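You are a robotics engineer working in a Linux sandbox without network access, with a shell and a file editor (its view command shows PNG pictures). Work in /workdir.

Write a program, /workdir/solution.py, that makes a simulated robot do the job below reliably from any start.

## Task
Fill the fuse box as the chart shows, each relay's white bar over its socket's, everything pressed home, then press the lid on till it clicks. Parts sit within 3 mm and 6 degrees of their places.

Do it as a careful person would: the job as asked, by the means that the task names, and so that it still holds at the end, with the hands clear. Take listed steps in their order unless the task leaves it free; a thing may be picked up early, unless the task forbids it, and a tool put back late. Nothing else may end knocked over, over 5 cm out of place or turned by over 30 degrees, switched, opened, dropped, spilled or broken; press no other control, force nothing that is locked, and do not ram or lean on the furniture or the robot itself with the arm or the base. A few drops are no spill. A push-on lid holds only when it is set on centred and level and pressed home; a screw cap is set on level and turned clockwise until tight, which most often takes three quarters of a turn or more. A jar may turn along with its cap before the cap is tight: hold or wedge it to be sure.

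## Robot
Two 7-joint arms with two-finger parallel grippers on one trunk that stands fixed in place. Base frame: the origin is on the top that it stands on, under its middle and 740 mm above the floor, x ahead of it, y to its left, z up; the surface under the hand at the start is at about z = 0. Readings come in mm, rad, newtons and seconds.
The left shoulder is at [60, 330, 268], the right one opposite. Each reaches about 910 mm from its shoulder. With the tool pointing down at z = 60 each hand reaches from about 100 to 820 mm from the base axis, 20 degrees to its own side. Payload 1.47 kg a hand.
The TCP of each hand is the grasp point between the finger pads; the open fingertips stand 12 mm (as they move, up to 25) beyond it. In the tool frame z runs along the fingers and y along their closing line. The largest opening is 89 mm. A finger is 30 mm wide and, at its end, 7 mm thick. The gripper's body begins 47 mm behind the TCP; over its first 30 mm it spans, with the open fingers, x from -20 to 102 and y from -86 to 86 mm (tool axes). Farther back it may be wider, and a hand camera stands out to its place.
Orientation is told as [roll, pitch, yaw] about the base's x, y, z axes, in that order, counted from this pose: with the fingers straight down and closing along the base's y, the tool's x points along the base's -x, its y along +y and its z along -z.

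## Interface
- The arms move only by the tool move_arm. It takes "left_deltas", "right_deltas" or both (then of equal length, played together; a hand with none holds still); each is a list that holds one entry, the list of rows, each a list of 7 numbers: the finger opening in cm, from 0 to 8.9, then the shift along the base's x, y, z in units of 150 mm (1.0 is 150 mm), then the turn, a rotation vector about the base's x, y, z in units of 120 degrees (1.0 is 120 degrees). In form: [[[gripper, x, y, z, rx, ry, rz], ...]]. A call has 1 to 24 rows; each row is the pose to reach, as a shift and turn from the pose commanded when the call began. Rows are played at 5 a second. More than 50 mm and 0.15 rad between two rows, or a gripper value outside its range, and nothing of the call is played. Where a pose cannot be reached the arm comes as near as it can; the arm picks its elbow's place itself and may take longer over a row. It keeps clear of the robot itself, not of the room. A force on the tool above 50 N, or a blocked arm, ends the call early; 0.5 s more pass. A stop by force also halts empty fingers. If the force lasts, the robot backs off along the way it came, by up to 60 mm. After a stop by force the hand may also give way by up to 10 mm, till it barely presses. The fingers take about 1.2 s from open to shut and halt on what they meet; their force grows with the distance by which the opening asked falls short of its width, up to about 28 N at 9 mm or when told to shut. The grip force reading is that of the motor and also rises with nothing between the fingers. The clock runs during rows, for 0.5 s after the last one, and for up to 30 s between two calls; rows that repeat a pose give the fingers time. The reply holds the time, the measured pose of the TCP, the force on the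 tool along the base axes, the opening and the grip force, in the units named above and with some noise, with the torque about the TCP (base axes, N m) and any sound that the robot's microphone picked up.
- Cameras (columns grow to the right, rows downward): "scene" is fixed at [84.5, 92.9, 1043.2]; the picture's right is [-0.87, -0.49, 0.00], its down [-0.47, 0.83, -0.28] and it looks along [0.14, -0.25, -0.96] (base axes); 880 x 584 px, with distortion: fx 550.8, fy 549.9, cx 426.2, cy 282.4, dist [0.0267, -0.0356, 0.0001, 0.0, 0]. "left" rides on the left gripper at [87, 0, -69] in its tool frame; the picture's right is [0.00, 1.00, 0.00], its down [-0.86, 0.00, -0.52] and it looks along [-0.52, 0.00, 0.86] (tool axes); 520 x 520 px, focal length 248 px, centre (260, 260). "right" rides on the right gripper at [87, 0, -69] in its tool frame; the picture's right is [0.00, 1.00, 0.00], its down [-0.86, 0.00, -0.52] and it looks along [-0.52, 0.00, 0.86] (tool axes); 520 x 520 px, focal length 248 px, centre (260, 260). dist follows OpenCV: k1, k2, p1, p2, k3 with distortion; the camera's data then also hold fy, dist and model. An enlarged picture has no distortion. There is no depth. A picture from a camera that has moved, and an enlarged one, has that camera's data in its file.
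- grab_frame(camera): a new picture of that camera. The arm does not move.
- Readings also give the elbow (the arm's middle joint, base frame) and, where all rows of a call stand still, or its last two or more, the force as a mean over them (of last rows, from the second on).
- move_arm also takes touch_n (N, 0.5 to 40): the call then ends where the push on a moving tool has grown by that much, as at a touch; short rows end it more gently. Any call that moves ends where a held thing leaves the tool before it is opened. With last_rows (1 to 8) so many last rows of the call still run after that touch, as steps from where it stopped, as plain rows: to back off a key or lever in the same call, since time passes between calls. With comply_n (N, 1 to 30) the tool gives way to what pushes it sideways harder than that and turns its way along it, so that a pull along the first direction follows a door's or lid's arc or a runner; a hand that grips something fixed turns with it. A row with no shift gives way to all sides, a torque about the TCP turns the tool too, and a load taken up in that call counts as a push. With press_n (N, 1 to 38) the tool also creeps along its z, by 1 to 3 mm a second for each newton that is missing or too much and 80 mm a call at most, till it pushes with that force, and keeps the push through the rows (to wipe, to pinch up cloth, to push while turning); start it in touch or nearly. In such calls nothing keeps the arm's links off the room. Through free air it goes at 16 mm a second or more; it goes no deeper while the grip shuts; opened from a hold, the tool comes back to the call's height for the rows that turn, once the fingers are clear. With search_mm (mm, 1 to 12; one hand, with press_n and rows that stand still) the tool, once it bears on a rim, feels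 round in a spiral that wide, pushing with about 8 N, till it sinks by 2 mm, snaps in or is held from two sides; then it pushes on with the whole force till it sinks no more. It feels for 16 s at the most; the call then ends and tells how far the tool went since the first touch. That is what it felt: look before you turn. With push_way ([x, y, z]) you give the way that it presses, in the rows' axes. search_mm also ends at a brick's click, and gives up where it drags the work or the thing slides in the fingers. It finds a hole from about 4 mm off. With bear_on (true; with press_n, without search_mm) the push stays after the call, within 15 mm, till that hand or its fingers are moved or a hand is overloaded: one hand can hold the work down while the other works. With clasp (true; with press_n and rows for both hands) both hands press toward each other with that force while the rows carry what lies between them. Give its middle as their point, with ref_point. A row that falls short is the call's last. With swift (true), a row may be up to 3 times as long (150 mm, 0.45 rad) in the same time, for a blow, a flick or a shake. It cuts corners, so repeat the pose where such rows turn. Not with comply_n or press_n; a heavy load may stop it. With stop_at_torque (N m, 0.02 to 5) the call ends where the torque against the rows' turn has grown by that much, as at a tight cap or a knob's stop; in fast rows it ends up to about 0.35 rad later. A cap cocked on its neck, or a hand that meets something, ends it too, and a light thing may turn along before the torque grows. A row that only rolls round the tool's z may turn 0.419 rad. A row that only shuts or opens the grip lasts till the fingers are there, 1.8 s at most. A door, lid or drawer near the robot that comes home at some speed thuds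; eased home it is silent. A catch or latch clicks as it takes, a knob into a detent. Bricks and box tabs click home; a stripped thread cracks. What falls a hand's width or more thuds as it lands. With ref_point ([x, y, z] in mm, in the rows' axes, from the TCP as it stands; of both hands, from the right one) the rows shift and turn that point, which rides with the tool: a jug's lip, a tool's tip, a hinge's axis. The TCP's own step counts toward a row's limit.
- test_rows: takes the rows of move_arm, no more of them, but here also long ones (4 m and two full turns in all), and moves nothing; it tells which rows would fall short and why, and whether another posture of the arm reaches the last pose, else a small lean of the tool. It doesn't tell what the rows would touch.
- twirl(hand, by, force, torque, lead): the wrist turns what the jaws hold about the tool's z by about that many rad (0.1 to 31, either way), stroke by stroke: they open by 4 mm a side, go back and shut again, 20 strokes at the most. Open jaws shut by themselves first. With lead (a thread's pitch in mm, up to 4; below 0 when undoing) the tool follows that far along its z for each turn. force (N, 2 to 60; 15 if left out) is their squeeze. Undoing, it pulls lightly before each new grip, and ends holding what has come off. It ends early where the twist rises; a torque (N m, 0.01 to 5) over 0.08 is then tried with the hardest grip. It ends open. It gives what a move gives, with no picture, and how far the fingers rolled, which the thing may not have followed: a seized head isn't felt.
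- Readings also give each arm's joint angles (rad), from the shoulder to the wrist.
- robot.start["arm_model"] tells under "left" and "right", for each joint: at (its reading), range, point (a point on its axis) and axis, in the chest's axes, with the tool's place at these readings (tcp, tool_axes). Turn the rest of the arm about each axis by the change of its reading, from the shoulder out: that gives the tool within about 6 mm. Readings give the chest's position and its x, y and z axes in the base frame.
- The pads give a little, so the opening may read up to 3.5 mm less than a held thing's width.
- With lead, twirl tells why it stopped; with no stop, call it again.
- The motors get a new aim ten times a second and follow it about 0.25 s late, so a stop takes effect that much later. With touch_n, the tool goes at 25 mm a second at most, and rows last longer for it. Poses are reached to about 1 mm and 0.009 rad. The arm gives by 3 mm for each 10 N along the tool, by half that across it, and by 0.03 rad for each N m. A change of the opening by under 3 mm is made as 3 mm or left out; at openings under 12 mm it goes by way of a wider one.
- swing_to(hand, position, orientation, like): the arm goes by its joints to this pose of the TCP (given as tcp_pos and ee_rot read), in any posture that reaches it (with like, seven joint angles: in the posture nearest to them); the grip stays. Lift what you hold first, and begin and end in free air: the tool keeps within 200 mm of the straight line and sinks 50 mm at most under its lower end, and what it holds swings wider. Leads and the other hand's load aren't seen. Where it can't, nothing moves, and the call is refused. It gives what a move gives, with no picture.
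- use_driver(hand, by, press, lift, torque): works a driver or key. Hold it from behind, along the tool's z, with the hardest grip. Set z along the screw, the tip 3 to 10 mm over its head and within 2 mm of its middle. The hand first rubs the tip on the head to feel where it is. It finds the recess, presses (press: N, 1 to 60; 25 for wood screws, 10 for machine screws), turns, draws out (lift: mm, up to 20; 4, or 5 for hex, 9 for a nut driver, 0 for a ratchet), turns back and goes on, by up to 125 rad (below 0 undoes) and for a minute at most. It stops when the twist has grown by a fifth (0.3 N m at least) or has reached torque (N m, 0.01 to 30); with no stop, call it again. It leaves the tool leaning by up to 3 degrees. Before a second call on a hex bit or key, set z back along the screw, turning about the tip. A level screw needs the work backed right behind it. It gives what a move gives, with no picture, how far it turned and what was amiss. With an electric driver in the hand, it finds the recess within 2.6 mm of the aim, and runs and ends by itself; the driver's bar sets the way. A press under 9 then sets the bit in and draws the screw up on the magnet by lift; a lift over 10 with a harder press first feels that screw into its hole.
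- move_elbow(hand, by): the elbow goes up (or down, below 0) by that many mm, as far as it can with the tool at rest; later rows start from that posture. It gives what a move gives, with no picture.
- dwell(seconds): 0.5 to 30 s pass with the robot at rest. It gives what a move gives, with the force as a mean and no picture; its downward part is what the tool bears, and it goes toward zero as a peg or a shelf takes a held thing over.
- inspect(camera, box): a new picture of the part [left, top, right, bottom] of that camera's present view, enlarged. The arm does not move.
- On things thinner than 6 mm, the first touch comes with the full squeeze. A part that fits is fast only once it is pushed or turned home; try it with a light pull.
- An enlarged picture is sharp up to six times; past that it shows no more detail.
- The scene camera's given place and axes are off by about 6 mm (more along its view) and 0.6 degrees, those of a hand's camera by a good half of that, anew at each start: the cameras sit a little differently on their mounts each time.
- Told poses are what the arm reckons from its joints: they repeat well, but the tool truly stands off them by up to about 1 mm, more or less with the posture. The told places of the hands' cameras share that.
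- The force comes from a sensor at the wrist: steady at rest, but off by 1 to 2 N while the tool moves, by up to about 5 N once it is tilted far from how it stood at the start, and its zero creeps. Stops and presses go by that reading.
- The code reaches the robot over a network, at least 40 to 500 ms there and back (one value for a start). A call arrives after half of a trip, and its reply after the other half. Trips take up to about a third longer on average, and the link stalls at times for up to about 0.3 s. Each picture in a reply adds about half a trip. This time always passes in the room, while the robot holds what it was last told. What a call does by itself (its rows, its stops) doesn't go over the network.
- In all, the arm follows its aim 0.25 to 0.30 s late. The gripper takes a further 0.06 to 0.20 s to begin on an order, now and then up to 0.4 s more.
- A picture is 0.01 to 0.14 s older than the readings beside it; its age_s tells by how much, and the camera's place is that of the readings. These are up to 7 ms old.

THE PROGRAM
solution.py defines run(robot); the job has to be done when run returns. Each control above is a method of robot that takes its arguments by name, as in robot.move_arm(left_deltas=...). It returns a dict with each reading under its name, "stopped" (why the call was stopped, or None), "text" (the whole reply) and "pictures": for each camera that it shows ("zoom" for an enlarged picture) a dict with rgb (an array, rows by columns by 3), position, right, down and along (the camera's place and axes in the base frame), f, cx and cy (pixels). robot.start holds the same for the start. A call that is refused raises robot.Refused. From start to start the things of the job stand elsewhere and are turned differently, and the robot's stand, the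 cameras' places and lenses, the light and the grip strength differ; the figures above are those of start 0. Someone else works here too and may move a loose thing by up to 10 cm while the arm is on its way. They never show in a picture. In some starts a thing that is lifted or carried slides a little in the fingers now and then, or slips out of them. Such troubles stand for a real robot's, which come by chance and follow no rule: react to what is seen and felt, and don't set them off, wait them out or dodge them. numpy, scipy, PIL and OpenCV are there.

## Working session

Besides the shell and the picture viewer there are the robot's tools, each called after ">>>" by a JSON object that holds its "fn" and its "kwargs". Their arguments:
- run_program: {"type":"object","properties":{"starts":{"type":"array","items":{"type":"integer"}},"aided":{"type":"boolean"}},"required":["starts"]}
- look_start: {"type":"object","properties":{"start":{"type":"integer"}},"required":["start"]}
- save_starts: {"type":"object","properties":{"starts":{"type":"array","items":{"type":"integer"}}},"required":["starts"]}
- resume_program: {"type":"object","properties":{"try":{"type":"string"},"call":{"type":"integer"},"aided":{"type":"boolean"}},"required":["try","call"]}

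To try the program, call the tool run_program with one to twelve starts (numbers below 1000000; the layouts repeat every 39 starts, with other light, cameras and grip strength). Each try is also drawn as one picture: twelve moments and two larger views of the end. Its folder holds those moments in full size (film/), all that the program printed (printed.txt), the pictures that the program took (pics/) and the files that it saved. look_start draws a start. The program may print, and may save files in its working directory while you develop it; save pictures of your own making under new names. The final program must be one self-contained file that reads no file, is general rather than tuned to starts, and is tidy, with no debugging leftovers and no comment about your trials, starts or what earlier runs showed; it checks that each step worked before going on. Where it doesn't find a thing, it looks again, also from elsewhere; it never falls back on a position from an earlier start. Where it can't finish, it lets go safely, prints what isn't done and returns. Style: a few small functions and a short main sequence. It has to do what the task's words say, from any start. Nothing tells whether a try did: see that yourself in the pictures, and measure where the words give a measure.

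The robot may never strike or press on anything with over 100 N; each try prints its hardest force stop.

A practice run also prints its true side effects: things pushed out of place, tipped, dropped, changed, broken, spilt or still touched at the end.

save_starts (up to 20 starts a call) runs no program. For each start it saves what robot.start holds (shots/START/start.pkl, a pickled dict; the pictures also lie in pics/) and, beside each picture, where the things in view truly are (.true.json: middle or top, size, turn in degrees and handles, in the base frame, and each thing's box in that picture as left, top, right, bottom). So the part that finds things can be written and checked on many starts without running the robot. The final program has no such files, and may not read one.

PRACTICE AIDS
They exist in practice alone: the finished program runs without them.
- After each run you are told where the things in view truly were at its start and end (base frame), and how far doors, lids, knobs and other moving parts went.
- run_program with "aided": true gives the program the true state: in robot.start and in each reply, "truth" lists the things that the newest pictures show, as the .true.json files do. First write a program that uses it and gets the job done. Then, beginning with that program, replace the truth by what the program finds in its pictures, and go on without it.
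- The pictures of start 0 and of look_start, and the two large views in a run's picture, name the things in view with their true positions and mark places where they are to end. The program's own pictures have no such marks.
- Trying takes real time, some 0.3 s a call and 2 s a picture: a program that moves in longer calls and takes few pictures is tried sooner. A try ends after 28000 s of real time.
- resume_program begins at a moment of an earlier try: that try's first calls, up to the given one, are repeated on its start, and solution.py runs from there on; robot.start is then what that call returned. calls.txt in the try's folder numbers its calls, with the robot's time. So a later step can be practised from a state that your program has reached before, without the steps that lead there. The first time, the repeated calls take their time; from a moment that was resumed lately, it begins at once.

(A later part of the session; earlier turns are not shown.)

```bash
cd /workdir && ls && cat src/a_shapes.py
```

```text
__pycache__
box1.pkl
dev.py
geo.py
geo1.pkl
kin.py
m1.py
m2.py
m3.py
measure.py
mont.py
pics
runs
shots
show.py
solution.py
src
start0
t1.py
t2.py
t3.py
tools.py
v
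"""Fill the fuse box as its chart shows, then press the lid on.

Lengths are in mm, poses are 4 x 4 matrices in the base frame. Every thing is
a few blocks of known size; the same blocks serve to find it in the hand
cameras' pictures and to keep the arms clear of it.
"""
import itertools
import re

import cv2
import numpy as np
from scipy.spatial.transform import Rotation

X, Y, Z = np.eye(3)


class Setback(Exception):
    """A step did not work out; the caller looks again and tries anew."""


# ------------------------------------------------------------------ poses

def pose(at=(0, 0, 0), axes=np.eye(3)):
    result = np.eye(4)
    result[:3, :3], result[:3, 3] = axes, at
    return result


def turn(axis, degrees):
    return pose(axes=Rotation.from_rotvec(np.radians(degrees) * np.asarray(axis)).as_matrix())


def place(frame, points):
    """Points given in a frame (or in a stack of frames), in its parent frame."""
    return np.asarray(points) @ np.swapaxes(frame[..., :3, :3], -1, -2) + (
        frame[:3, 3] if frame.ndim == 2 else frame[..., None, :3, 3])


def unit(vectors):
    return vectors / (np.linalg.norm(vectors, axis=-1, keepdims=True) + 1e-9)


def offset(old, new):
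    """Shift and rotation vector that lead from one pose to another."""
    spin = Rotation.from_matrix(new[..., :3, :3] @ np.swapaxes(old[..., :3, :3], -1, -2))
    return np.concatenate([new[..., :3, 3] - old[..., :3, 3], spin.as_rotvec()], -1)


def moved(frame, step):
    """The pose after a shift and a rotation vector about its own origin."""
    step = np.asarray(step, float)
    result = np.broadcast_to(frame, np.broadcast_shapes(frame.shape, step.shape[:-1] + (4, 4))).copy()
    result[..., :3, :3] = Rotation.from_rotvec(step[..., 3:]).as_matrix() @ frame[..., :3, :3]
    result[..., :3, 3] += step[..., :3]
    return result


def raised(frame, height):
    return pose(height * Z) @ frame


def backed(tool, distance):
    return tool @ pose(-distance * Z)


inv = np.linalg.inv
DOWN = turn(Y, 180)
CAMERA = pose((86.65, 0, -69.6)) @ turn(Y, -31.14) @ turn(Z, 90)


# ----------------------------------------------------------------- shapes

def block(x, y, half_x, half_y, bottom, top):
    return (x - half_x, y - half_y, bottom), (x + half_x, y + half_y, top)


def mark(x, y, half_x, half_y, z):
    return block(x, y, half_x, half_y, z, z)


def grid(x, y, z):
    return np.array(list(itertools.product(*map(np.atleast_1d, (x, y, z)))), float)


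class Shape:
    """Blocks, flat marks on them, and points along the edges of both."""

    def __init__(self, blocks, marks=(), spacing=4):
        self.low, self.high = np.array(blocks, float).transpose(1, 0, 2)
        points, ways = [], []
        for low, high in np.array(list(blocks) + list(marks), float):
            for axis in np.flatnonzero(high - low > 1):
                spans = [np.unique(ends) for ends in zip(low, high)]
                count = max(1, int((high - low)[axis] / spacing))
                spans[axis] = np.linspace(low[axis], high[axis], count + 2)[1:-1]
                points.append(grid(*spans))
                ways.append(np.tile(np.eye(3)[axis], (len(points[-1]), 1)))
        self.points, self.ways = np.vstack(points), np.vstack(ways)

    def distance(self, points):
        """How far points lie outside the blocks; below zero inside."""
        least = np.inf
        for low, high in zip(self.low, self.high):
            out = np.maximum(low - points, points - high)
            least = np.minimum(least, np.linalg.norm(np.maximum(out, 0), axis=-1) + np.minimum(out.max(-1), 0))
        return least

    def hides(self, points, eye):
        ray = (eye - points)[:, None] + 1e-6
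        a, b = (self.low + 0.15 - points[:, None]) / ray, (self.high - 0.15 - points[:, None]) / ray
        enter, leave = np.minimum(a, b).max(2), np.maximum(a, b).min(2)
        return ((leave > np.maximum(enter, 0)) & (leave < 1)).any(1)


class Thing:
    def __init__(self, shape, frame, colour=None):
        self.shape, self.frame, self.colour = shape, frame, colour

    def distance(self, points):
        return self.shape.distance(place(inv(self.frame), points))

    def hides(self, points, eye):
        back = inv(self.frame)
        return self.shape.hides(place(back, points), place(back, eye))


SOCKET_TOP = 45.8
RELAY_SOCKETS = grid(35, [75, 25, -25, -75], SOCKET_TOP)
FUSE_SOCKETS = grid(-27, np.arange(81, -82, -27), SOCKET_TOP)
PINS = [(8.4, 0, 0.4, 3.15), (-8.5, 0, 3.15, 0.4), (0, 8.4, 3.15, 0.4), (0, -8.4, 3.15, 0.4)]
BLADES = [(0, 8.2, 0.4, 4.05), (0, -8.2, 0.4, 4.05)]

RELAY = Shape([block(0, 0, 13.8, 13.8, 0, 25)] + [block(*pin, -11.7, 0) for pin in PINS],
              [mark(10.2, 0, 1.8, 11.3, 25)], 1.5)
FUSE = Shape([block(0, 0, 3.4, 14.4, 0, 17.5), block(0, 0, 4.3, 14.6, 17.5, 21.5)]
             + [block(*blade, -12.7, 0) for blade in BLADES], spacing=1.5)
BOX = Shape([block(0, 0, 63.2, 107.2, 0, 22), block(0, 0, 58.5, 102.5, 21, 30)]
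            + [block(x, y, 16.05, 16.05, 29, z) for x, y, z in RELAY_SOCKETS]
            + [block(x, y, 17.05, 8.1, 29, z) for x, y, z in FUSE_SOCKETS],
            [mark(x + 13.65, y, 1.4, 11.05, z) for x, y, z in RELAY_SOCKETS]
            + [mark(x + a, y + b, p + 1.4, q + 1.4, z) for x, y, z in RELAY_SOCKETS for a, b, p, q in PINS]
            + [mark(x + b, y, q + 1.35, p + 1.45, z) for x, y, z in FUSE_SOCKETS for _, b, p, q in BLADES])
BOX_FITTINGS = Shape([block(0, 0, 12, 120.5, 0, 4), block(0, 0, 4, 117.5, 0, 7), block(72, -50, 10, 8, 3, 20)])
HOLDER = Shape([block(0, 0, 57.8, 104.7, 0, 20.2)])
LID = Shape([block(0, 0, 62.4, 106.5, 0, 58.3), block(0, 0, 6, 31.8, 58.3, 77.5)])

# The chart's own frame lies in its face: x up the slope, y to the left.
CHART_SLOPE = turn(Y, -62) @ pose(150 * X)
RELAY_TILES = grid(42, [138, 46, -46, -138], 0)
FUSE_TILES = grid(-49, 52.3 * np.arange(3, -4, -1), 0)
CHART = Shape([block(0, 0, 150, 210, -4, 0)],
              [mark(-16.5, 0, 107.5, 190, 0)] + [mark(x, y, 38, 37, 0) for x, y, _ in RELAY_TILES]
              + [mark(x + 28, y, 5.5, 30, 0) for x, y, _ in RELAY_TILES]
              + [mark(x, y, 36.5, 13.5, 0) for x, y, _ in FUSE_TILES], 10)


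def column(x, y, radius, bottom, top):
    """Blocks that fill an upright cylinder."""
    return [block(x, y, radius * np.cos(a), radius * np.sin(a), bottom, top) for a in (0.3, 0.62, 0.95, 1.27)]


def robot_feet(shoulders):
    """The camera post and the arms' bases."""
    blocks = column(0, 0, 51, 0, 45) + [block(0, 0, 34, 34, 0, 95), block(-24, 0, 86, 31, 94, 113),
                                        block(-15, 0, 35, 18, 113, 250), block(-75, 0, 55, 18, 250, 600)]
    for x, y, z in shoulders:
        blocks += column(x, y, 65, 0, 11) + column(x, y, 48, 0, z) + [block(x - 65, y, 35, 22, 10, 55)]
    return Thing(Shape(blocks, spacing=500), np.eye(4))


def fingertip(opening):
    """How far the fingertips stand beyond the TCP."""
    return np.sqrt(54 ** 2 - (opening / 2 - 9) ** 2) - 28.7


def gripper(opening):
    """Fingers, linkage, body and camera in the tool frame."""
    tip, blocks = fingertip(opening), []
    for side in (1, -1):
        for half_x, inner, outer, bottom, top in (
                (15, 0, 6.3, tip - 40, tip), (8, 6, 12.6, tip - 40, tip - 9.5), (17, 2, 18, -50, tip - 39)):
            blocks.append(block(0, side * (opening + inner + outer) / 2, half_x, (outer - inner) / 2, bottom, top))
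    blocks += [block(0, 0, 9, 51 + 0.42 * opening, -70 - 0.3 * opening, tip - 56),
               block(3, 0, 29, 50, -100, -47), block(0, 0, 38, 48, -165, -100),
               block(-44, 0, 13, 18, -121, -80), block(55, 0, 25, 5, -126, -88), block(95, 0, 19, 15, -100, -64)]
    return Shape(blocks, spacing=5)
```

```bash
cd /workdir && cat src/b_sight.py && cat src/c_arms.py
```

```text
# ------------------------------------------------------------------ sight

class View:
    """One picture of a hand's camera."""

    def __init__(self, picture, hand, covers):
        self.rgb, self.hand, self.covers = np.float32(picture["rgb"]), hand, covers
        axes = Rotation.from_matrix(np.array([picture[k] for k in ("right", "down", "along")]).T)
        self.told = pose(picture["position"], axes.as_matrix())
        self.focal, self.centre = picture["f"], np.array([picture["cx"], picture["cy"]]) - 0.5

    @property
    def eye(self):
        return self.told @ self.hand.mount

    def pixels(self, points):
        local = place(inv(self.eye), points)
        return self.focal * local[..., :2] / np.maximum(local[..., 2:], 1) + self.centre

    def rays(self, pixels):
        return np.c_[(pixels - self.centre) / self.focal, np.ones(len(pixels))] @ self.eye[:3, :3].T

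    def on_level(self, pixels, height):
        """Where the pixels' rays meet a level plane."""
        rays, origin = self.rays(pixels), self.eye[:3, 3]
        return origin + rays * (height - origin[2]) / np.minimum(rays[:, 2:], -1e-3)

    def grain(self, point):
        """The size of a pixel at a point."""
        return max(place(inv(self.eye), point)[2], 1) / self.focal

    def sample(self, image, points):
        """The image's values at a table of points; zero outside the picture."""
        pixels = np.float32(self.pixels(points))
        return np.concatenate([cv2.remap(image, part, None, cv2.INTER_LINEAR)
                               for part in np.array_split(pixels, len(pixels) // 30000 + 1)])

    def shows(self, points, things=()):
        pixels = self.pixels(points)
        seen = ((pixels > 3) & (pixels < len(self.rgb) - 4)).all(1)
        for thing in (*self.covers, *things):
            seen[seen] = ~thing.hides(points[seen], self.eye[:3, 3])
        return seen


def find_edges(view, thing, reach, others=()):
    """For each visible edge point: the point, the way across the edge, and the
    distance to and contrast of the best picture edge within reach."""
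    points = place(thing.frame, thing.shape.points)
    seen = view.shows(points, (thing, *others))
    points, ways = points[seen], thing.shape.ways[seen] @ thing.frame[:3, :3].T
    across = unit(np.cross(points - view.eye[:3, 3], ways))
    if not len(points):
        return points, across, np.zeros(0), np.zeros(0)
    grain = view.grain(thing.frame[:3, 3])
    step = max(reach / 10, 0.8 * grain)
    shifts = step * np.arange(-int(reach / step) - 2, int(reach / step) + 3)
    image = cv2.GaussianBlur(np.sqrt(view.rgb + 8), (0, 0), 0.8 * step / grain)
    lines = points[:, None] + shifts[:, None] * across[:, None]
    profile = sum(view.sample(image, lines + along * ways[:, None]) for along in (-1.5 * step, 0, 1.5 * step)) / 3
    slope = np.linalg.norm(profile[:, 2:] - profile[:, :-2], axis=2)
    before, peak, after = slope[:, :-2], slope[:, 1:-1], slope[:, 2:]
    merit = np.minimum(peak, 1.5) * ((peak >= before) & (peak > after)) * np.exp(-(shifts[2:-2] / reach) ** 2)
    best = np.arange(len(points)), merit.argmax(1)
    fraction = 0.5 * (before - after)[best] / np.minimum((before - 2 * peak + after)[best], -1e-6)
    return points, across, shifts[2:-2][best[1]] + step * np.clip(fraction, -1, 1), peak[best] * (merit[best] > 0)


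FREE = np.array([20, 20, 20, 0.3, 0.3, 0.3])
LEVEL = np.array([20, 20, 0.01, 1e-4, 1e-4, 0.3])


def fit(thing, views, reaches, doubt=LEVEL, others=(), calibrate=None):
    """Shift and turn a thing till its edges lie on those in the pictures.

    Doubt says how far each of its six coordinates may be off. Each view may be
    a little off too; with calibrate, that hand's camera mount is fitted as well.
    """
    first, slack = thing.frame, np.zeros((len(views), 3))
    mount_doubt = np.array([5, 5, 5, 0.01, 0.01, 0.01]) * (1 if calibrate else 1e-4)
    stiffness = np.r_[doubt, mount_doubt, np.full(slack.size, 0.1)] ** -2.0
    for reach in reaches:
        rows, misses, weights = [], [], []
        for k, view in enumerate(views):
            points, across, found, contrast = find_edges(view, thing, reach, others)
            axes = view.eye[:3, :3]
            row = np.zeros((len(points), len(stiffness)))
            row[:, :6] = np.c_[across, np.cross(points - thing.frame[:3, 3], across)]
            row[:, 6:12] = -np.c_[across @ axes, np.cross(points - view.eye[:3, 3], across) @ axes]
            row[:, 12 + 3 * k:15 + 3 * k] = across
            rows.append(row)
            misses.append(found)
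            weights.append(np.clip(contrast / 0.5 - 0.3, 0, 1))
        rows, misses, weights = np.vstack(rows), np.concatenate(misses), np.concatenate(weights)
        spent = np.r_[offset(first, thing.frame), np.zeros(6 + slack.size)]
        step = np.zeros(len(stiffness))
        for tolerance in reach * np.array([0.6, 0.4, 0.25, 0.15, 0.15]):
            trust = weights / (1 + ((misses - rows @ step) / tolerance) ** 2) ** 2 / (tolerance + 0.5) ** 2
            step = np.linalg.solve(rows.T * trust @ rows + np.diag(stiffness), rows.T * trust @ misses - stiffness * spent)
        thing.frame = moved(thing.frame, step[:6])
        if calibrate:
            calibrate.mount = calibrate.mount @ moved(np.eye(4), step[6:12])
    return thing


def edge_hits(thing, views, tolerance, others=()):
    """Per visible edge point, how well a picture edge bears it out (0 to 1)."""
    found = [find_edges(view, thing, 2 * tolerance, others) for view in views]
    return np.concatenate([np.clip(contrast / 0.4 - 0.3, 0, 1) * np.exp(-(miss / tolerance) ** 2)
                           for _, _, miss, contrast in found] + [[0]])


def ring(half_x, half_y, z):
    return np.vstack([grid(np.linspace(-half_x, half_x, 5), [-half_y, half_y], z),
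                      grid([-half_x, half_x], np.linspace(-half_y, half_y, 7)[1:-1], z)])


def brightness(rgb):
    return np.log(rgb.max(2) + 10)


def warmth(rgb):
    return np.log((rgb[..., 0] + 10) / (rgb[..., 2] + 10))


# Per large thing: a picture feature, points where it is high, points where it
# is low, how the thing stands, and the turns to try.
PATTERNS = {
    BOX: (brightness,
          np.vstack([RELAY_SOCKETS + d for d in grid([-9, 9], [-9, 9], 0)] + [FUSE_SOCKETS + 9 * d for d in (X, -X)]
                    + [ring(85, 130, 0)]),
          np.vstack([grid(4, np.arange(-90, 91, 15), 38), grid([25, 45], [-50, 0, 50], 42), ring(58, 103, 24),
                     grid(-27, np.arange(-67.5, 68, 27), 42)]), np.eye(4), range(0, 360, 6)),
    HOLDER: (warmth, np.vstack([ring(48, 95, 20), grid(0, np.arange(-60, 61, 30), 20)]), ring(76, 123, 10),
             np.eye(4), range(0, 180, 9)),
    LID: (brightness, ring(88, 132, 35), np.vstack([ring(53, 97, 58), ring(20, 70, 58)]), np.eye(4), range(0, 180, 9)),
    CHART: (brightness, np.vstack([ring(137, 200, 0), FUSE_TILES + 20 * X, FUSE_TILES - 20 * X, RELAY_TILES + 28 * X]),
            np.vstack([FUSE_TILES[1:] + (s, 26, 0) for s in (-20, 20)] + [grid(-4, np.arange(-160, 161, 40), 0),
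                      grid([-90, -50, 20, 60], [-183, 183], 0), grid([20, 60], [-92, 0, 92], 0)]),
            CHART_SLOPE, range(-45, 46, 6)),
}


def locate(shape, views, others=()):
    """Search the bench for one of the large things; None if it isn't in view."""
    feature, high, low, stance, yaws = PATTERNS[shape]
    points = place(stance, np.vstack([high, low]))
    signs = np.r_[np.ones(len(high)), -np.ones(len(low))]
    spots = grid(np.arange(60, 680, 10), np.arange(-720, 640, 10), 0)
    spots = spots[np.all([thing.distance(spots) > 30 for thing in others] + [spots[:, 0] > 0], 0)]
    leads = []
    for view in views:
        image = cv2.GaussianBlur(feature(view.rgb), (0, 0), 1.5) + 10
        image[~view.shows(view.on_level(grid(range(520), range(520), 0)[:, 1::-1], 0)).reshape(520, 520)] = 0
        near = spots[view.shows(spots)]
        for yaw in yaws if len(near) else ():
            values = view.sample(image, near[:, None] + place(turn(Z, yaw), points))
            seen = values > 8
            values = (values - (values * seen).sum(1, keepdims=True) / (seen.sum(1, keepdims=True) + 1e-6)) * seen
            match = values @ signs / np.sqrt((values ** 2).sum(1) + 0.01 * len(signs))
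            leads += [(match[k], pose(near[k]) @ turn(Z, yaw) @ stance) for k in np.argsort(-match)[:2]]
    tries = [fit(Thing(shape, frame), views, (14, 10, 7, 5, 4), others=others)
             for _, frame in sorted(leads, key=lambda lead: -lead[0])[:6]]
    scored = [(edge_hits(thing, views, 3, others), thing) for thing in tries]
    hits, best = max(scored, key=lambda entry: entry[0].sum() / (len(entry[0]) + 100), default=([0], None))
    if best: best.quality = np.mean(hits)
    return best if np.mean(hits) > 0.3 else None


# ------------------------------------------------------------------- arms

# Balls (centre in the tool frame, radius) that cover the wrist and the gripper.
TOOL_BALLS = np.array([(0, 0, -275, 42), (0, 0, -230, 40), (0, 0, -185, 40), (0, 10, -135, 42), (0, -10, -135, 42),
                       (0, 26, -78, 33), (0, -26, -78, 33), (-42, 0, -100, 24), (95, 0, -82, 23), (55, 0, -107, 16),
                       (0, 45, -45, 18), (0, -45, -45, 18), (0, 20, -12, 17), (0, -20, -12, 17)], float)
RADII = np.r_[48, 45, 45, 45, 48, 48, 45, 40, 45, 44, 42, 42, 40, 35, 35, 40, TOOL_BALLS[:, 3]]
UPPER_ARM, FOREARM = slice(0, 5), slice(13, None)


class Arm:
    """Kinematics of one arm; every method takes a stack of postures."""

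    def __init__(self, model, chest):
        self.zero, self.limits = np.array(model["at"]), np.array(model["range"]).T
        self.pivots, self.axes = place(chest, model["point"]), unit(np.array(model["axis"]) @ chest[:3, :3].T)
        self.zero_tool = chest @ pose(model["tcp"], Rotation.from_matrix(np.array(model["tool_axes"]).T).as_matrix())
        self.side = np.sign(self.axes[0, 2])

    def chain(self, angles):
        """The tool's pose, and a point on and the way of each joint's axis."""
        frames, pivots, axes = np.tile(np.eye(4), (len(angles), 1, 1)), [], []
        for pivot, axis, angle in zip(self.pivots, self.axes, (angles - self.zero).T[..., None, None]):
            pivots.append(frames[:, :3, :3] @ pivot + frames[:, :3, 3])
            axes.append(frames[:, :3, :3] @ axis)
            cross = np.cross(np.eye(3), axis)
            frames[:, :3, :3] = frames[:, :3, :3] @ (np.eye(3) + np.sin(angle) * cross + (1 - np.cos(angle)) * cross @ cross)
            frames[:, :3, 3] = pivots[-1] - frames[:, :3, :3] @ pivot
        return frames @ self.zero_tool, np.stack(pivots, 1), np.stack(axes, 1)

    def solve(self, tools, angles, rounds=30):
        """Postures for the tool poses, found from the given ones, and which fit."""
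        for _ in range(rounds):
            now, pivots, axes = self.chain(angles)
            miss = offset(now, tools) / [300, 300, 300, 1, 1, 1]
            gain = np.concatenate([np.cross(axes, now[:, None, :3, 3] - pivots) / 300, axes], 2)
            step = (gain @ np.linalg.solve(gain.transpose(0, 2, 1) @ gain + 0.003 * np.eye(6), miss[..., None]))[..., 0]
            step /= np.maximum(1, np.abs(step).max(1, keepdims=True) / 0.5)
            angles = np.clip(angles + step, self.limits[0] + 0.06, self.limits[1] - 0.06)
        return angles, np.linalg.norm(miss, axis=1) < 0.004

    def balls(self, angles):
        tools, pivots, axes = self.chain(angles)
        shoulder, elbow, wrist = pivots[:, 1], pivots[:, 3], pivots[:, 4]
        upper, fore = unit(pivots[:, 2] - shoulder), axes[:, 4] * self.side
        at_shoulder, at_elbow, at_wrist = (self.side * axes[:, k] for k in (1, 3, 5))
        bend = wrist - 215 * fore
        links = [shoulder, *(shoulder + 80 * at_shoulder + d * upper for d in (0, 70, 140)), shoulder + 170 * upper,
                 shoulder + 240 * upper, elbow, elbow + 40 * at_elbow, elbow - 75 * at_elbow,
                 (elbow + bend) / 2 - 75 * at_elbow, bend - 70 * at_elbow, bend, wrist - 140 * fore,
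                 wrist - 70 * fore - 35 * at_wrist, wrist - 60 * at_wrist, wrist]
        return np.concatenate([np.stack(links, 1), place(tools, TOOL_BALLS[:, :3])], 1)

    def room(self, angles, things, other=None):
        """The least gap to the bench, the things, the arm itself and the other arm's balls."""
        balls = self.balls(angles)
        outer = balls[:, 6:]
        gaps = np.min([outer[..., 2]] + [thing.distance(outer.reshape(-1, 3)).reshape(len(balls), -1)
                                         for thing in things], 0) - RADII[6:]
        least = np.minimum(gaps.min(1), ball_gap(balls[:, FOREARM], RADII[FOREARM], balls[:, UPPER_ARM], RADII[UPPER_ARM]))
        return least if other is None else np.minimum(least, ball_gap(balls, RADII, other, RADII))

    def seeds(self, tools):
        """For each tool pose, elbow-up postures with the wrist either way to solve from."""
        way = tools[:, :3, 3] - 200 * tools[:, :3, 2] - self.pivots[0]
        heading = np.arctan2(way[:, 1], way[:, 0]) * self.side
        table = np.array([(lean, -0.4, -lean, 2.2, roll, bend, twist) for lean in (-0.9, 0, 0.9)
                          for roll, bend in ((0, 1.3), (2.4, -0.8), (-2.4, -0.8)) for twist in (-1.6, 1.6)])
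        return table + heading[:, None, None] * np.eye(7)[0]


def ball_gap(balls, radii, others, other_radii):
    return (np.linalg.norm(balls[:, :, None] - others[:, None], axis=3) - radii[:, None] - other_radii).min((1, 2))


class Hand:
    """One arm with its gripper and camera, moving among the things of a bench."""

    def __init__(self, bench, name):
        start = bench.reading
        self.bench, self.name = bench, name
        self.arm = Arm(start["arm_model"][name], pose(start["chest position"], np.array(start["chest axes"]).T))
        self.mount, self.asked, self.other = np.eye(4), 89, None
        self.rest_tool = pose(self.arm.pivots[0] + (170, -270 * self.arm.side, 60)) @ turn(Z, 90 * self.arm.side) @ DOWN
        seed = self.arm.seeds(self.rest_tool[None])[0, 6:8]
        angles, good = self.arm.solve(self.rest_tool, seed, 60)
        self.rest = angles[np.argmax(good - np.abs(angles[:, 6]) / 10)]

    def read(self, what):
        return np.array(self.bench.reading[f"{self.name}_{what}"], float)

    @property
    def tool(self):
        return pose(self.read("tcp_pos"), Rotation.from_euler("xyz", self.read("ee_rot")).as_matrix()) @ DOWN

    @property
    def angles(self):
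        return self.read("joint angles")

    def postures(self, paths, now=None):
        """For each path of tool poses, the cost of the best posture to begin it
        with (infinite if there is none), and that posture."""
        paths, now = np.asarray(paths), self.angles if now is None else now
        seeds = np.concatenate([self.arm.seeds(paths[:, 0]), np.tile(now, (len(paths), 1, 1))], 1)
        count, things = seeds.shape[1], self.bench.large_things()
        aside = self.other.arm.balls(self.other.rest[None])
        angles, cost = seeds.reshape(-1, 7), 0
        for k in range(paths.shape[1]):
            angles, good = self.arm.solve(np.repeat(paths[:, k], count, 0), angles, 8 if k else 30)
            first = angles if k == 0 else first
            slack = np.minimum(angles - self.arm.limits[0], self.arm.limits[1] - angles)
            room = np.full(len(angles), -99.0)
            if good.any():
                room[good] = self.arm.room(angles[good], things, aside)
            here = 12 * np.maximum(0.35 - slack, 0).sum(1) + np.maximum(25 - room, 0) / 6 + np.where(room > -12, 0, np.inf)
            cost = np.maximum(cost, here + np.maximum(380 - self.arm.chain(angles)[1][:, 3, 2], 0) / 30)
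        cost = cost + np.abs(first - now) @ [0.4, 0.4, 0.3, 0.3, 0.4, 0.3, 0.15] + 1.5 * (first[:, 5] < 0)
        best = cost.reshape(-1, count).argmin(1) + count * np.arange(len(paths))
        return cost[best], first[best]

    def way_room(self, postures, other):
        way = np.vstack([np.linspace(a, b, 16) for a, b in zip(postures, postures[1:])])
        things, balls = self.bench.large_things(), self.other.arm.balls(other[None])
        ends = self.arm.room(way[[0, -1]], things, balls).min()
        heights = self.arm.chain(way)[0][:, 2, 3]
        return min(self.arm.room(way, things, balls).min() - min(20, ends - 3), heights.min() - min(heights[0], heights[-1]) + 25)

    def route(self, goal, other):
        """Postures to pass on a clear way to the goal, or None."""
        ends = np.array([self.angles, goal])
        ways = [[]]
        for height in (230, 360):
            tools = self.arm.chain(ends)[0]
            tools[:, 2, 3] = np.maximum(tools[:, 2, 3], height)
            high = self.arm.solve(tools, ends)[0]
            ways += [[high[0]], [high[1]], list(high)]
        ways += [[self.rest], [high[0], self.rest, high[1]]]
        return next((way for way in ways if self.way_room([ends[0], *way, goal], other) > 0), None)

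    def swing(self, tool, angles):
        turned = Rotation.from_matrix((tool @ DOWN)[:3, :3]).as_euler("xyz")
        self.bench.call("swing_to", hand=self.name, position=tool[:3, 3].tolist(), orientation=turned.tolist(),
                        like=angles.tolist())

    def go(self, *path, alone=False):
        """Swing to the path's first pose, in a posture from which the rest can follow.
        The other arm makes way if need be, unless this one is to go alone."""
        cost, goal = self.postures([path])
        if np.isinf(cost[0]):
            raise Setback(f"the {self.name} arm has no posture for {path[-1][:3, 3].round()}")
        if not alone and np.abs(self.other.angles - self.other.rest).max() > 0.2:
            balls = self.other.arm.balls(self.other.angles[None])
            along = self.arm.solve(np.array(path), np.tile(goal, (len(path), 1)), 12)[0]
            if ball_gap(self.arm.balls(np.vstack([along, np.linspace(self.angles, goal[0], 12)[1:]])), RADII, balls, RADII).min() < 30:
                self.other.retire()
        self.travel(path[0], goal[0])

    def travel(self, tool, goal):
        way = self.route(goal, self.other.angles)
        if way is None:
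            raise Setback(f"the {self.name} arm has no clear way to {tool[:3, 3].round()}")
        for angles in way:
            self.swing(self.arm.chain(angles[None])[0][0], angles)
        self.swing(tool, goal)
        self.check_at(tool)

    def retire(self):
        self.travel(self.rest_tool, self.rest)

    def check_at(self, tool, within=4):
        miss = offset(self.tool, tool)
        if self.bench.reading["stopped"] or np.linalg.norm(miss[:3]) > within or np.linalg.norm(miss[3:]) > 0.06:
            raise Setback(f"the {self.name} hand stopped {np.linalg.norm(miss[:3]):.0f} mm short of {tool[:3, 3].round()}"
                          f" ({self.bench.reading['stopped']})")

    def rows(self, *legs):
        """Rows through the legs, each a tool pose and the longest step toward it."""
        rows, last = [], np.zeros(6)
        for tool, pace in legs:
            step = offset(self.tool, tool)
            count = int(max(np.linalg.norm((step - last)[:3]) / pace, np.linalg.norm((step - last)[3:]) / 0.12)) + 1
            rows += list(np.linspace(last, step, count + 1)[1:])
            last = step
        return {f"{self.name}_deltas": [[[self.asked / 10, *(row[:3] / 150).tolist(), *np.degrees(row[3:] / 120).tolist()]
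                                         for row in rows]]}

    def can_glide(self, *tools):
        return "fall short" not in self.bench.ask("test_rows", **self.rows(*((tool, 40) for tool in tools)))["text"]

    def glide(self, *legs, **stops):
        self.bench.call("move_arm", **self.rows(*legs), **stops)

    def grip(self, opening):
        self.asked = float(np.clip(opening, 0, 89))
        self.bench.call("move_arm", **{f"{self.name}_deltas": [[[self.asked / 10, 0, 0, 0, 0, 0, 0]]]})
        return self.read("opening")

    def look(self, point=None, span=70):
        """A picture of the whole view, or of so many mm around a point; None if that is out of view."""
        if point is None:
            picture = self.bench.ask("grab_frame", camera=self.name)["pictures"][self.name]
        else:
            local = place(inv(self.tool @ CAMERA @ self.mount), point)
            focal = self.bench.focal
            middle, half = 260 + focal * local[:2] / max(local[2], 1), int(np.clip(focal * span / 2 / max(local[2], 1), 44, 260))
            if np.abs(middle - 260).max() > 255:
                return None
            corner = np.clip(middle - half, 0, 520 - 2 * half).astype(int).tolist()
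            picture = self.bench.ask("inspect", camera=self.name,
                                     box=corner + [c + 2 * half for c in corner])["pictures"]["zoom"]
        view = View(picture, self, [Thing(gripper(self.other.read("opening")), self.other.tool), self.bench.feet])
        view.covers.append(Thing(gripper(self.read("opening")), view.told @ inv(CAMERA)))
        return view


def sighting(point, distance, heading, slant):
    """The tool pose whose camera sees a point from a distance, slanted from straight down toward a heading."""
    tool = turn(Z, heading) @ turn(Y, 31.14 - slant) @ DOWN
    return pose(point - distance * (tool @ CAMERA)[:3, 2] - (tool @ CAMERA)[:3, 3]) @ tool
```

```bash
cd /workdir && cat src/x_collect.py && cat tools.py show.py mont.py
```

```text
import pickle, time
class Bench:
    def __init__(self, robot):
        self.robot, self.reading = robot, robot.start
        self.focal = robot.start["pictures"]["left"]["f"]
        self.hands = left, right = [Hand(self, name) for name in ("left", "right")]
        left.other, right.other = right, left
        self.feet = robot_feet([hand.arm.pivots[0] for hand in self.hands])
        self.box = self.holder = self.lid = self.chart = None
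        self.log=[]
    def large_things(self):
        return [t for t in (self.feet, self.box, self.holder, self.lid, self.chart) if t]
    def ask(self, control, **arguments):
        t=time.time()
        try:
            r=getattr(self.robot, control)(**arguments)
        except self.robot.Refused as refusal:
            raise Setback(f"{control} refused: {refusal}") from None
        if control=='swing_to': print(control, arguments['hand'], np.round(arguments['position']), np.round(arguments['like'],2), np.round(np.subtract(r[arguments['hand']+'_joint angles'],arguments['like']),2), r['clock'], round(time.time()-t,1))
        self.last=r
        return r
    def call(self, control, **arguments):
        self.reading = self.ask(control, **arguments)

def run(robot):
    np.set_printoptions(precision=2,suppress=True,linewidth=170)
    T0=time.time()
    b=Bench(robot); left,right=b.hands; truth=list(robot.start['truth'])
    def look(h,tag,*a):
        v=h.look(*a)
        if v:
            pic=list(b.last['pictures'].values())[0]
            b.log.append(dict(tag=tag,hand=h.name,pic=pic,other=h.other.tool,open=(h.read('opening'),h.other.read('opening')),q=(left.angles,right.angles)))
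            for t in b.last['truth']:
                if not any(o['name']==t['name'] and np.linalg.norm(np.subtract(o['centre'],t['centre']))<3 for o in truth): truth.append(t)
        return v
    rows={}
    for h in b.hands:
        d=max(0,360-h.tool[2,3]); rows[h.name+'_deltas']=[[[8.9,0,0,d*k/4/150,0,0,0] for k in range(1,5)]]
    b.call('move_arm',**rows)
    V=[]
    order=b.hands if left.tool[1,3]<-right.tool[1,3] else b.hands[::-1]
    for h in order:
        h.go(sighting(np.array([350,-230*h.arm.side,0]),480,0,15))
    for h in b.hands: V.append(look(h,'over'))
    b.box=locate(BOX,V); b.holder=locate(HOLDER,V,[b.box]); b.lid=locate(LID,V,[b.box,b.holder])
    h=left if b.box.frame[1,3]>0 else right
    h.go(sighting(np.array([600,b.box.frame[1,3]*.5-100*h.arm.side,100]),500,0,50)); b.chart=locate(CHART,[look(h,'chart')],[b.box])
    def rep():
        for n in ('box','holder','lid','chart'):
            t=getattr(b,n); print(n,t and (t.frame[:3,3],round(float(np.degrees(np.arctan2(-t.frame[0,1],t.frame[1,1]))),2),round(float(t.quality),2)))
    rep(); c=place(b.box.frame,(0,0,35)); boxes={}
    for h in b.hands:
        C=[]
        for hd in (90,-90):
            try: h.go(sighting(c,240,hd,31)); C.append(look(h,'calib',c,230))
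            except Setback as e: print(e)
        t=Thing(BOX,b.box.frame); fit(t,C,(9,7,5,3,2,1.2,1),calibrate=h); boxes[h.name]=t.frame
        print(h.name,'mount',offset(np.eye(4),h.mount)*[1,1,1,1e3,1e3,1e3],'box',t.frame[:3,3],np.degrees(np.arctan2(t.frame[1,0],t.frame[0,0])),edge_hits(t,C,.5).mean())
        for hd,d,sl in ((0,240,31),):
            try: h.go(sighting(c,d,hd,sl)); look(h,'calib3',c,230); look(h,'fingers',place(h.tool,(0,0,0)),130)
            except Setback as e: print(e)
    yc=b.holder.frame[1,3]
    for h in b.hands:
        try: h.go(sighting(np.array([290,yc-150*h.arm.side,0]),400,0,12))
        except Setback as e: print(e); continue
        v=look(h,'survey')
        for t in list(truth):
            if 'blade' in t['name'] or 'relay' in t['name']: look(h,'zoom '+t['name'],np.array(t['centre']),100)
    pickle.dump(dict(log=b.log,truth=truth,boxes=boxes,mounts={h.name:h.mount for h in b.hands},things={n:getattr(b,n) and getattr(b,n).frame for n in ('box','holder','lid','chart')}),open('data.pkl','wb'))
    print('real',time.time()-T0)
import pickle, json, numpy as np, cv2
def start(s): return pickle.load(open(f'/workdir/shots/{s}/start.pkl','rb'))
def truth(s):
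    out=[]
    for c in ('scene','left','right'):
        for t in json.load(open(f'/workdir/shots/{s}/pics/000_{c}.true.json'))['things']:
            if not any(o['name']==t['name'] and np.linalg.norm(np.subtract(o['centre'],t['centre']))<2 for o in out): out.append(t)
    return out
import sys,pickle,cv2,numpy as np
def show(log,idx,cols,size,out='/workdir/v/a.jpg'):
    ims=[]
    for i in idx:
        im=cv2.resize(log[i]['pic']['rgb'][:,:,::-1],(size,size),interpolation=cv2.INTER_CUBIC if size>520 else cv2.INTER_AREA)
        cv2.putText(im,f"{i} {log[i]['tag']}",(4,14),0,0.5,(0,255,255),1); ims.append(im)
    while len(ims)%cols: ims.append(ims[0]*0)
    cv2.imwrite(out,np.vstack([np.hstack(ims[i:i+cols]) for i in range(0,len(ims),cols)]),[1,92])
if __name__=='__main__':
    log=pickle.load(open(sys.argv[1],'rb')); show(log,eval(sys.argv[4]),int(sys.argv[2]),int(sys.argv[3]))
import sys, cv2, numpy as np, os
def mont(files,out,cols=3,size=520,label=True):
    ims=[]
    for f in files:
        im=cv2.imread(f); s=size/max(im.shape[:2]); im=cv2.resize(im,None,fx=s,fy=s,interpolation=cv2.INTER_AREA if s<1 else cv2.INTER_CUBIC)
        if label: cv2.putText(im,os.path.basename(f)[:-4],(4,14),0,0.5,(0,255,255),1)
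        ims.append(im)
    h=max(i.shape[0] for i in ims); w=max(i.shape[1] for i in ims)
    ims=[cv2.copyMakeBorder(i,0,h-i.shape[0],0,w-i.shape[1],0) for i in ims]
    while len(ims)%cols: ims.append(np.zeros_like(ims[0]))
    cv2.imwrite(out,np.vstack([np.hstack(ims[i:i+cols]) for i in range(0,len(ims),cols)]),[1,92])
if __name__=='__main__':
    mont(sys.argv[3:],'/workdir/v/a.jpg',int(sys.argv[1]),int(sys.argv[2]))
```

```bash
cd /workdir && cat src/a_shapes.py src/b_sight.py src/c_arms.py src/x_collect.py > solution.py
```

```text
(no output)
```

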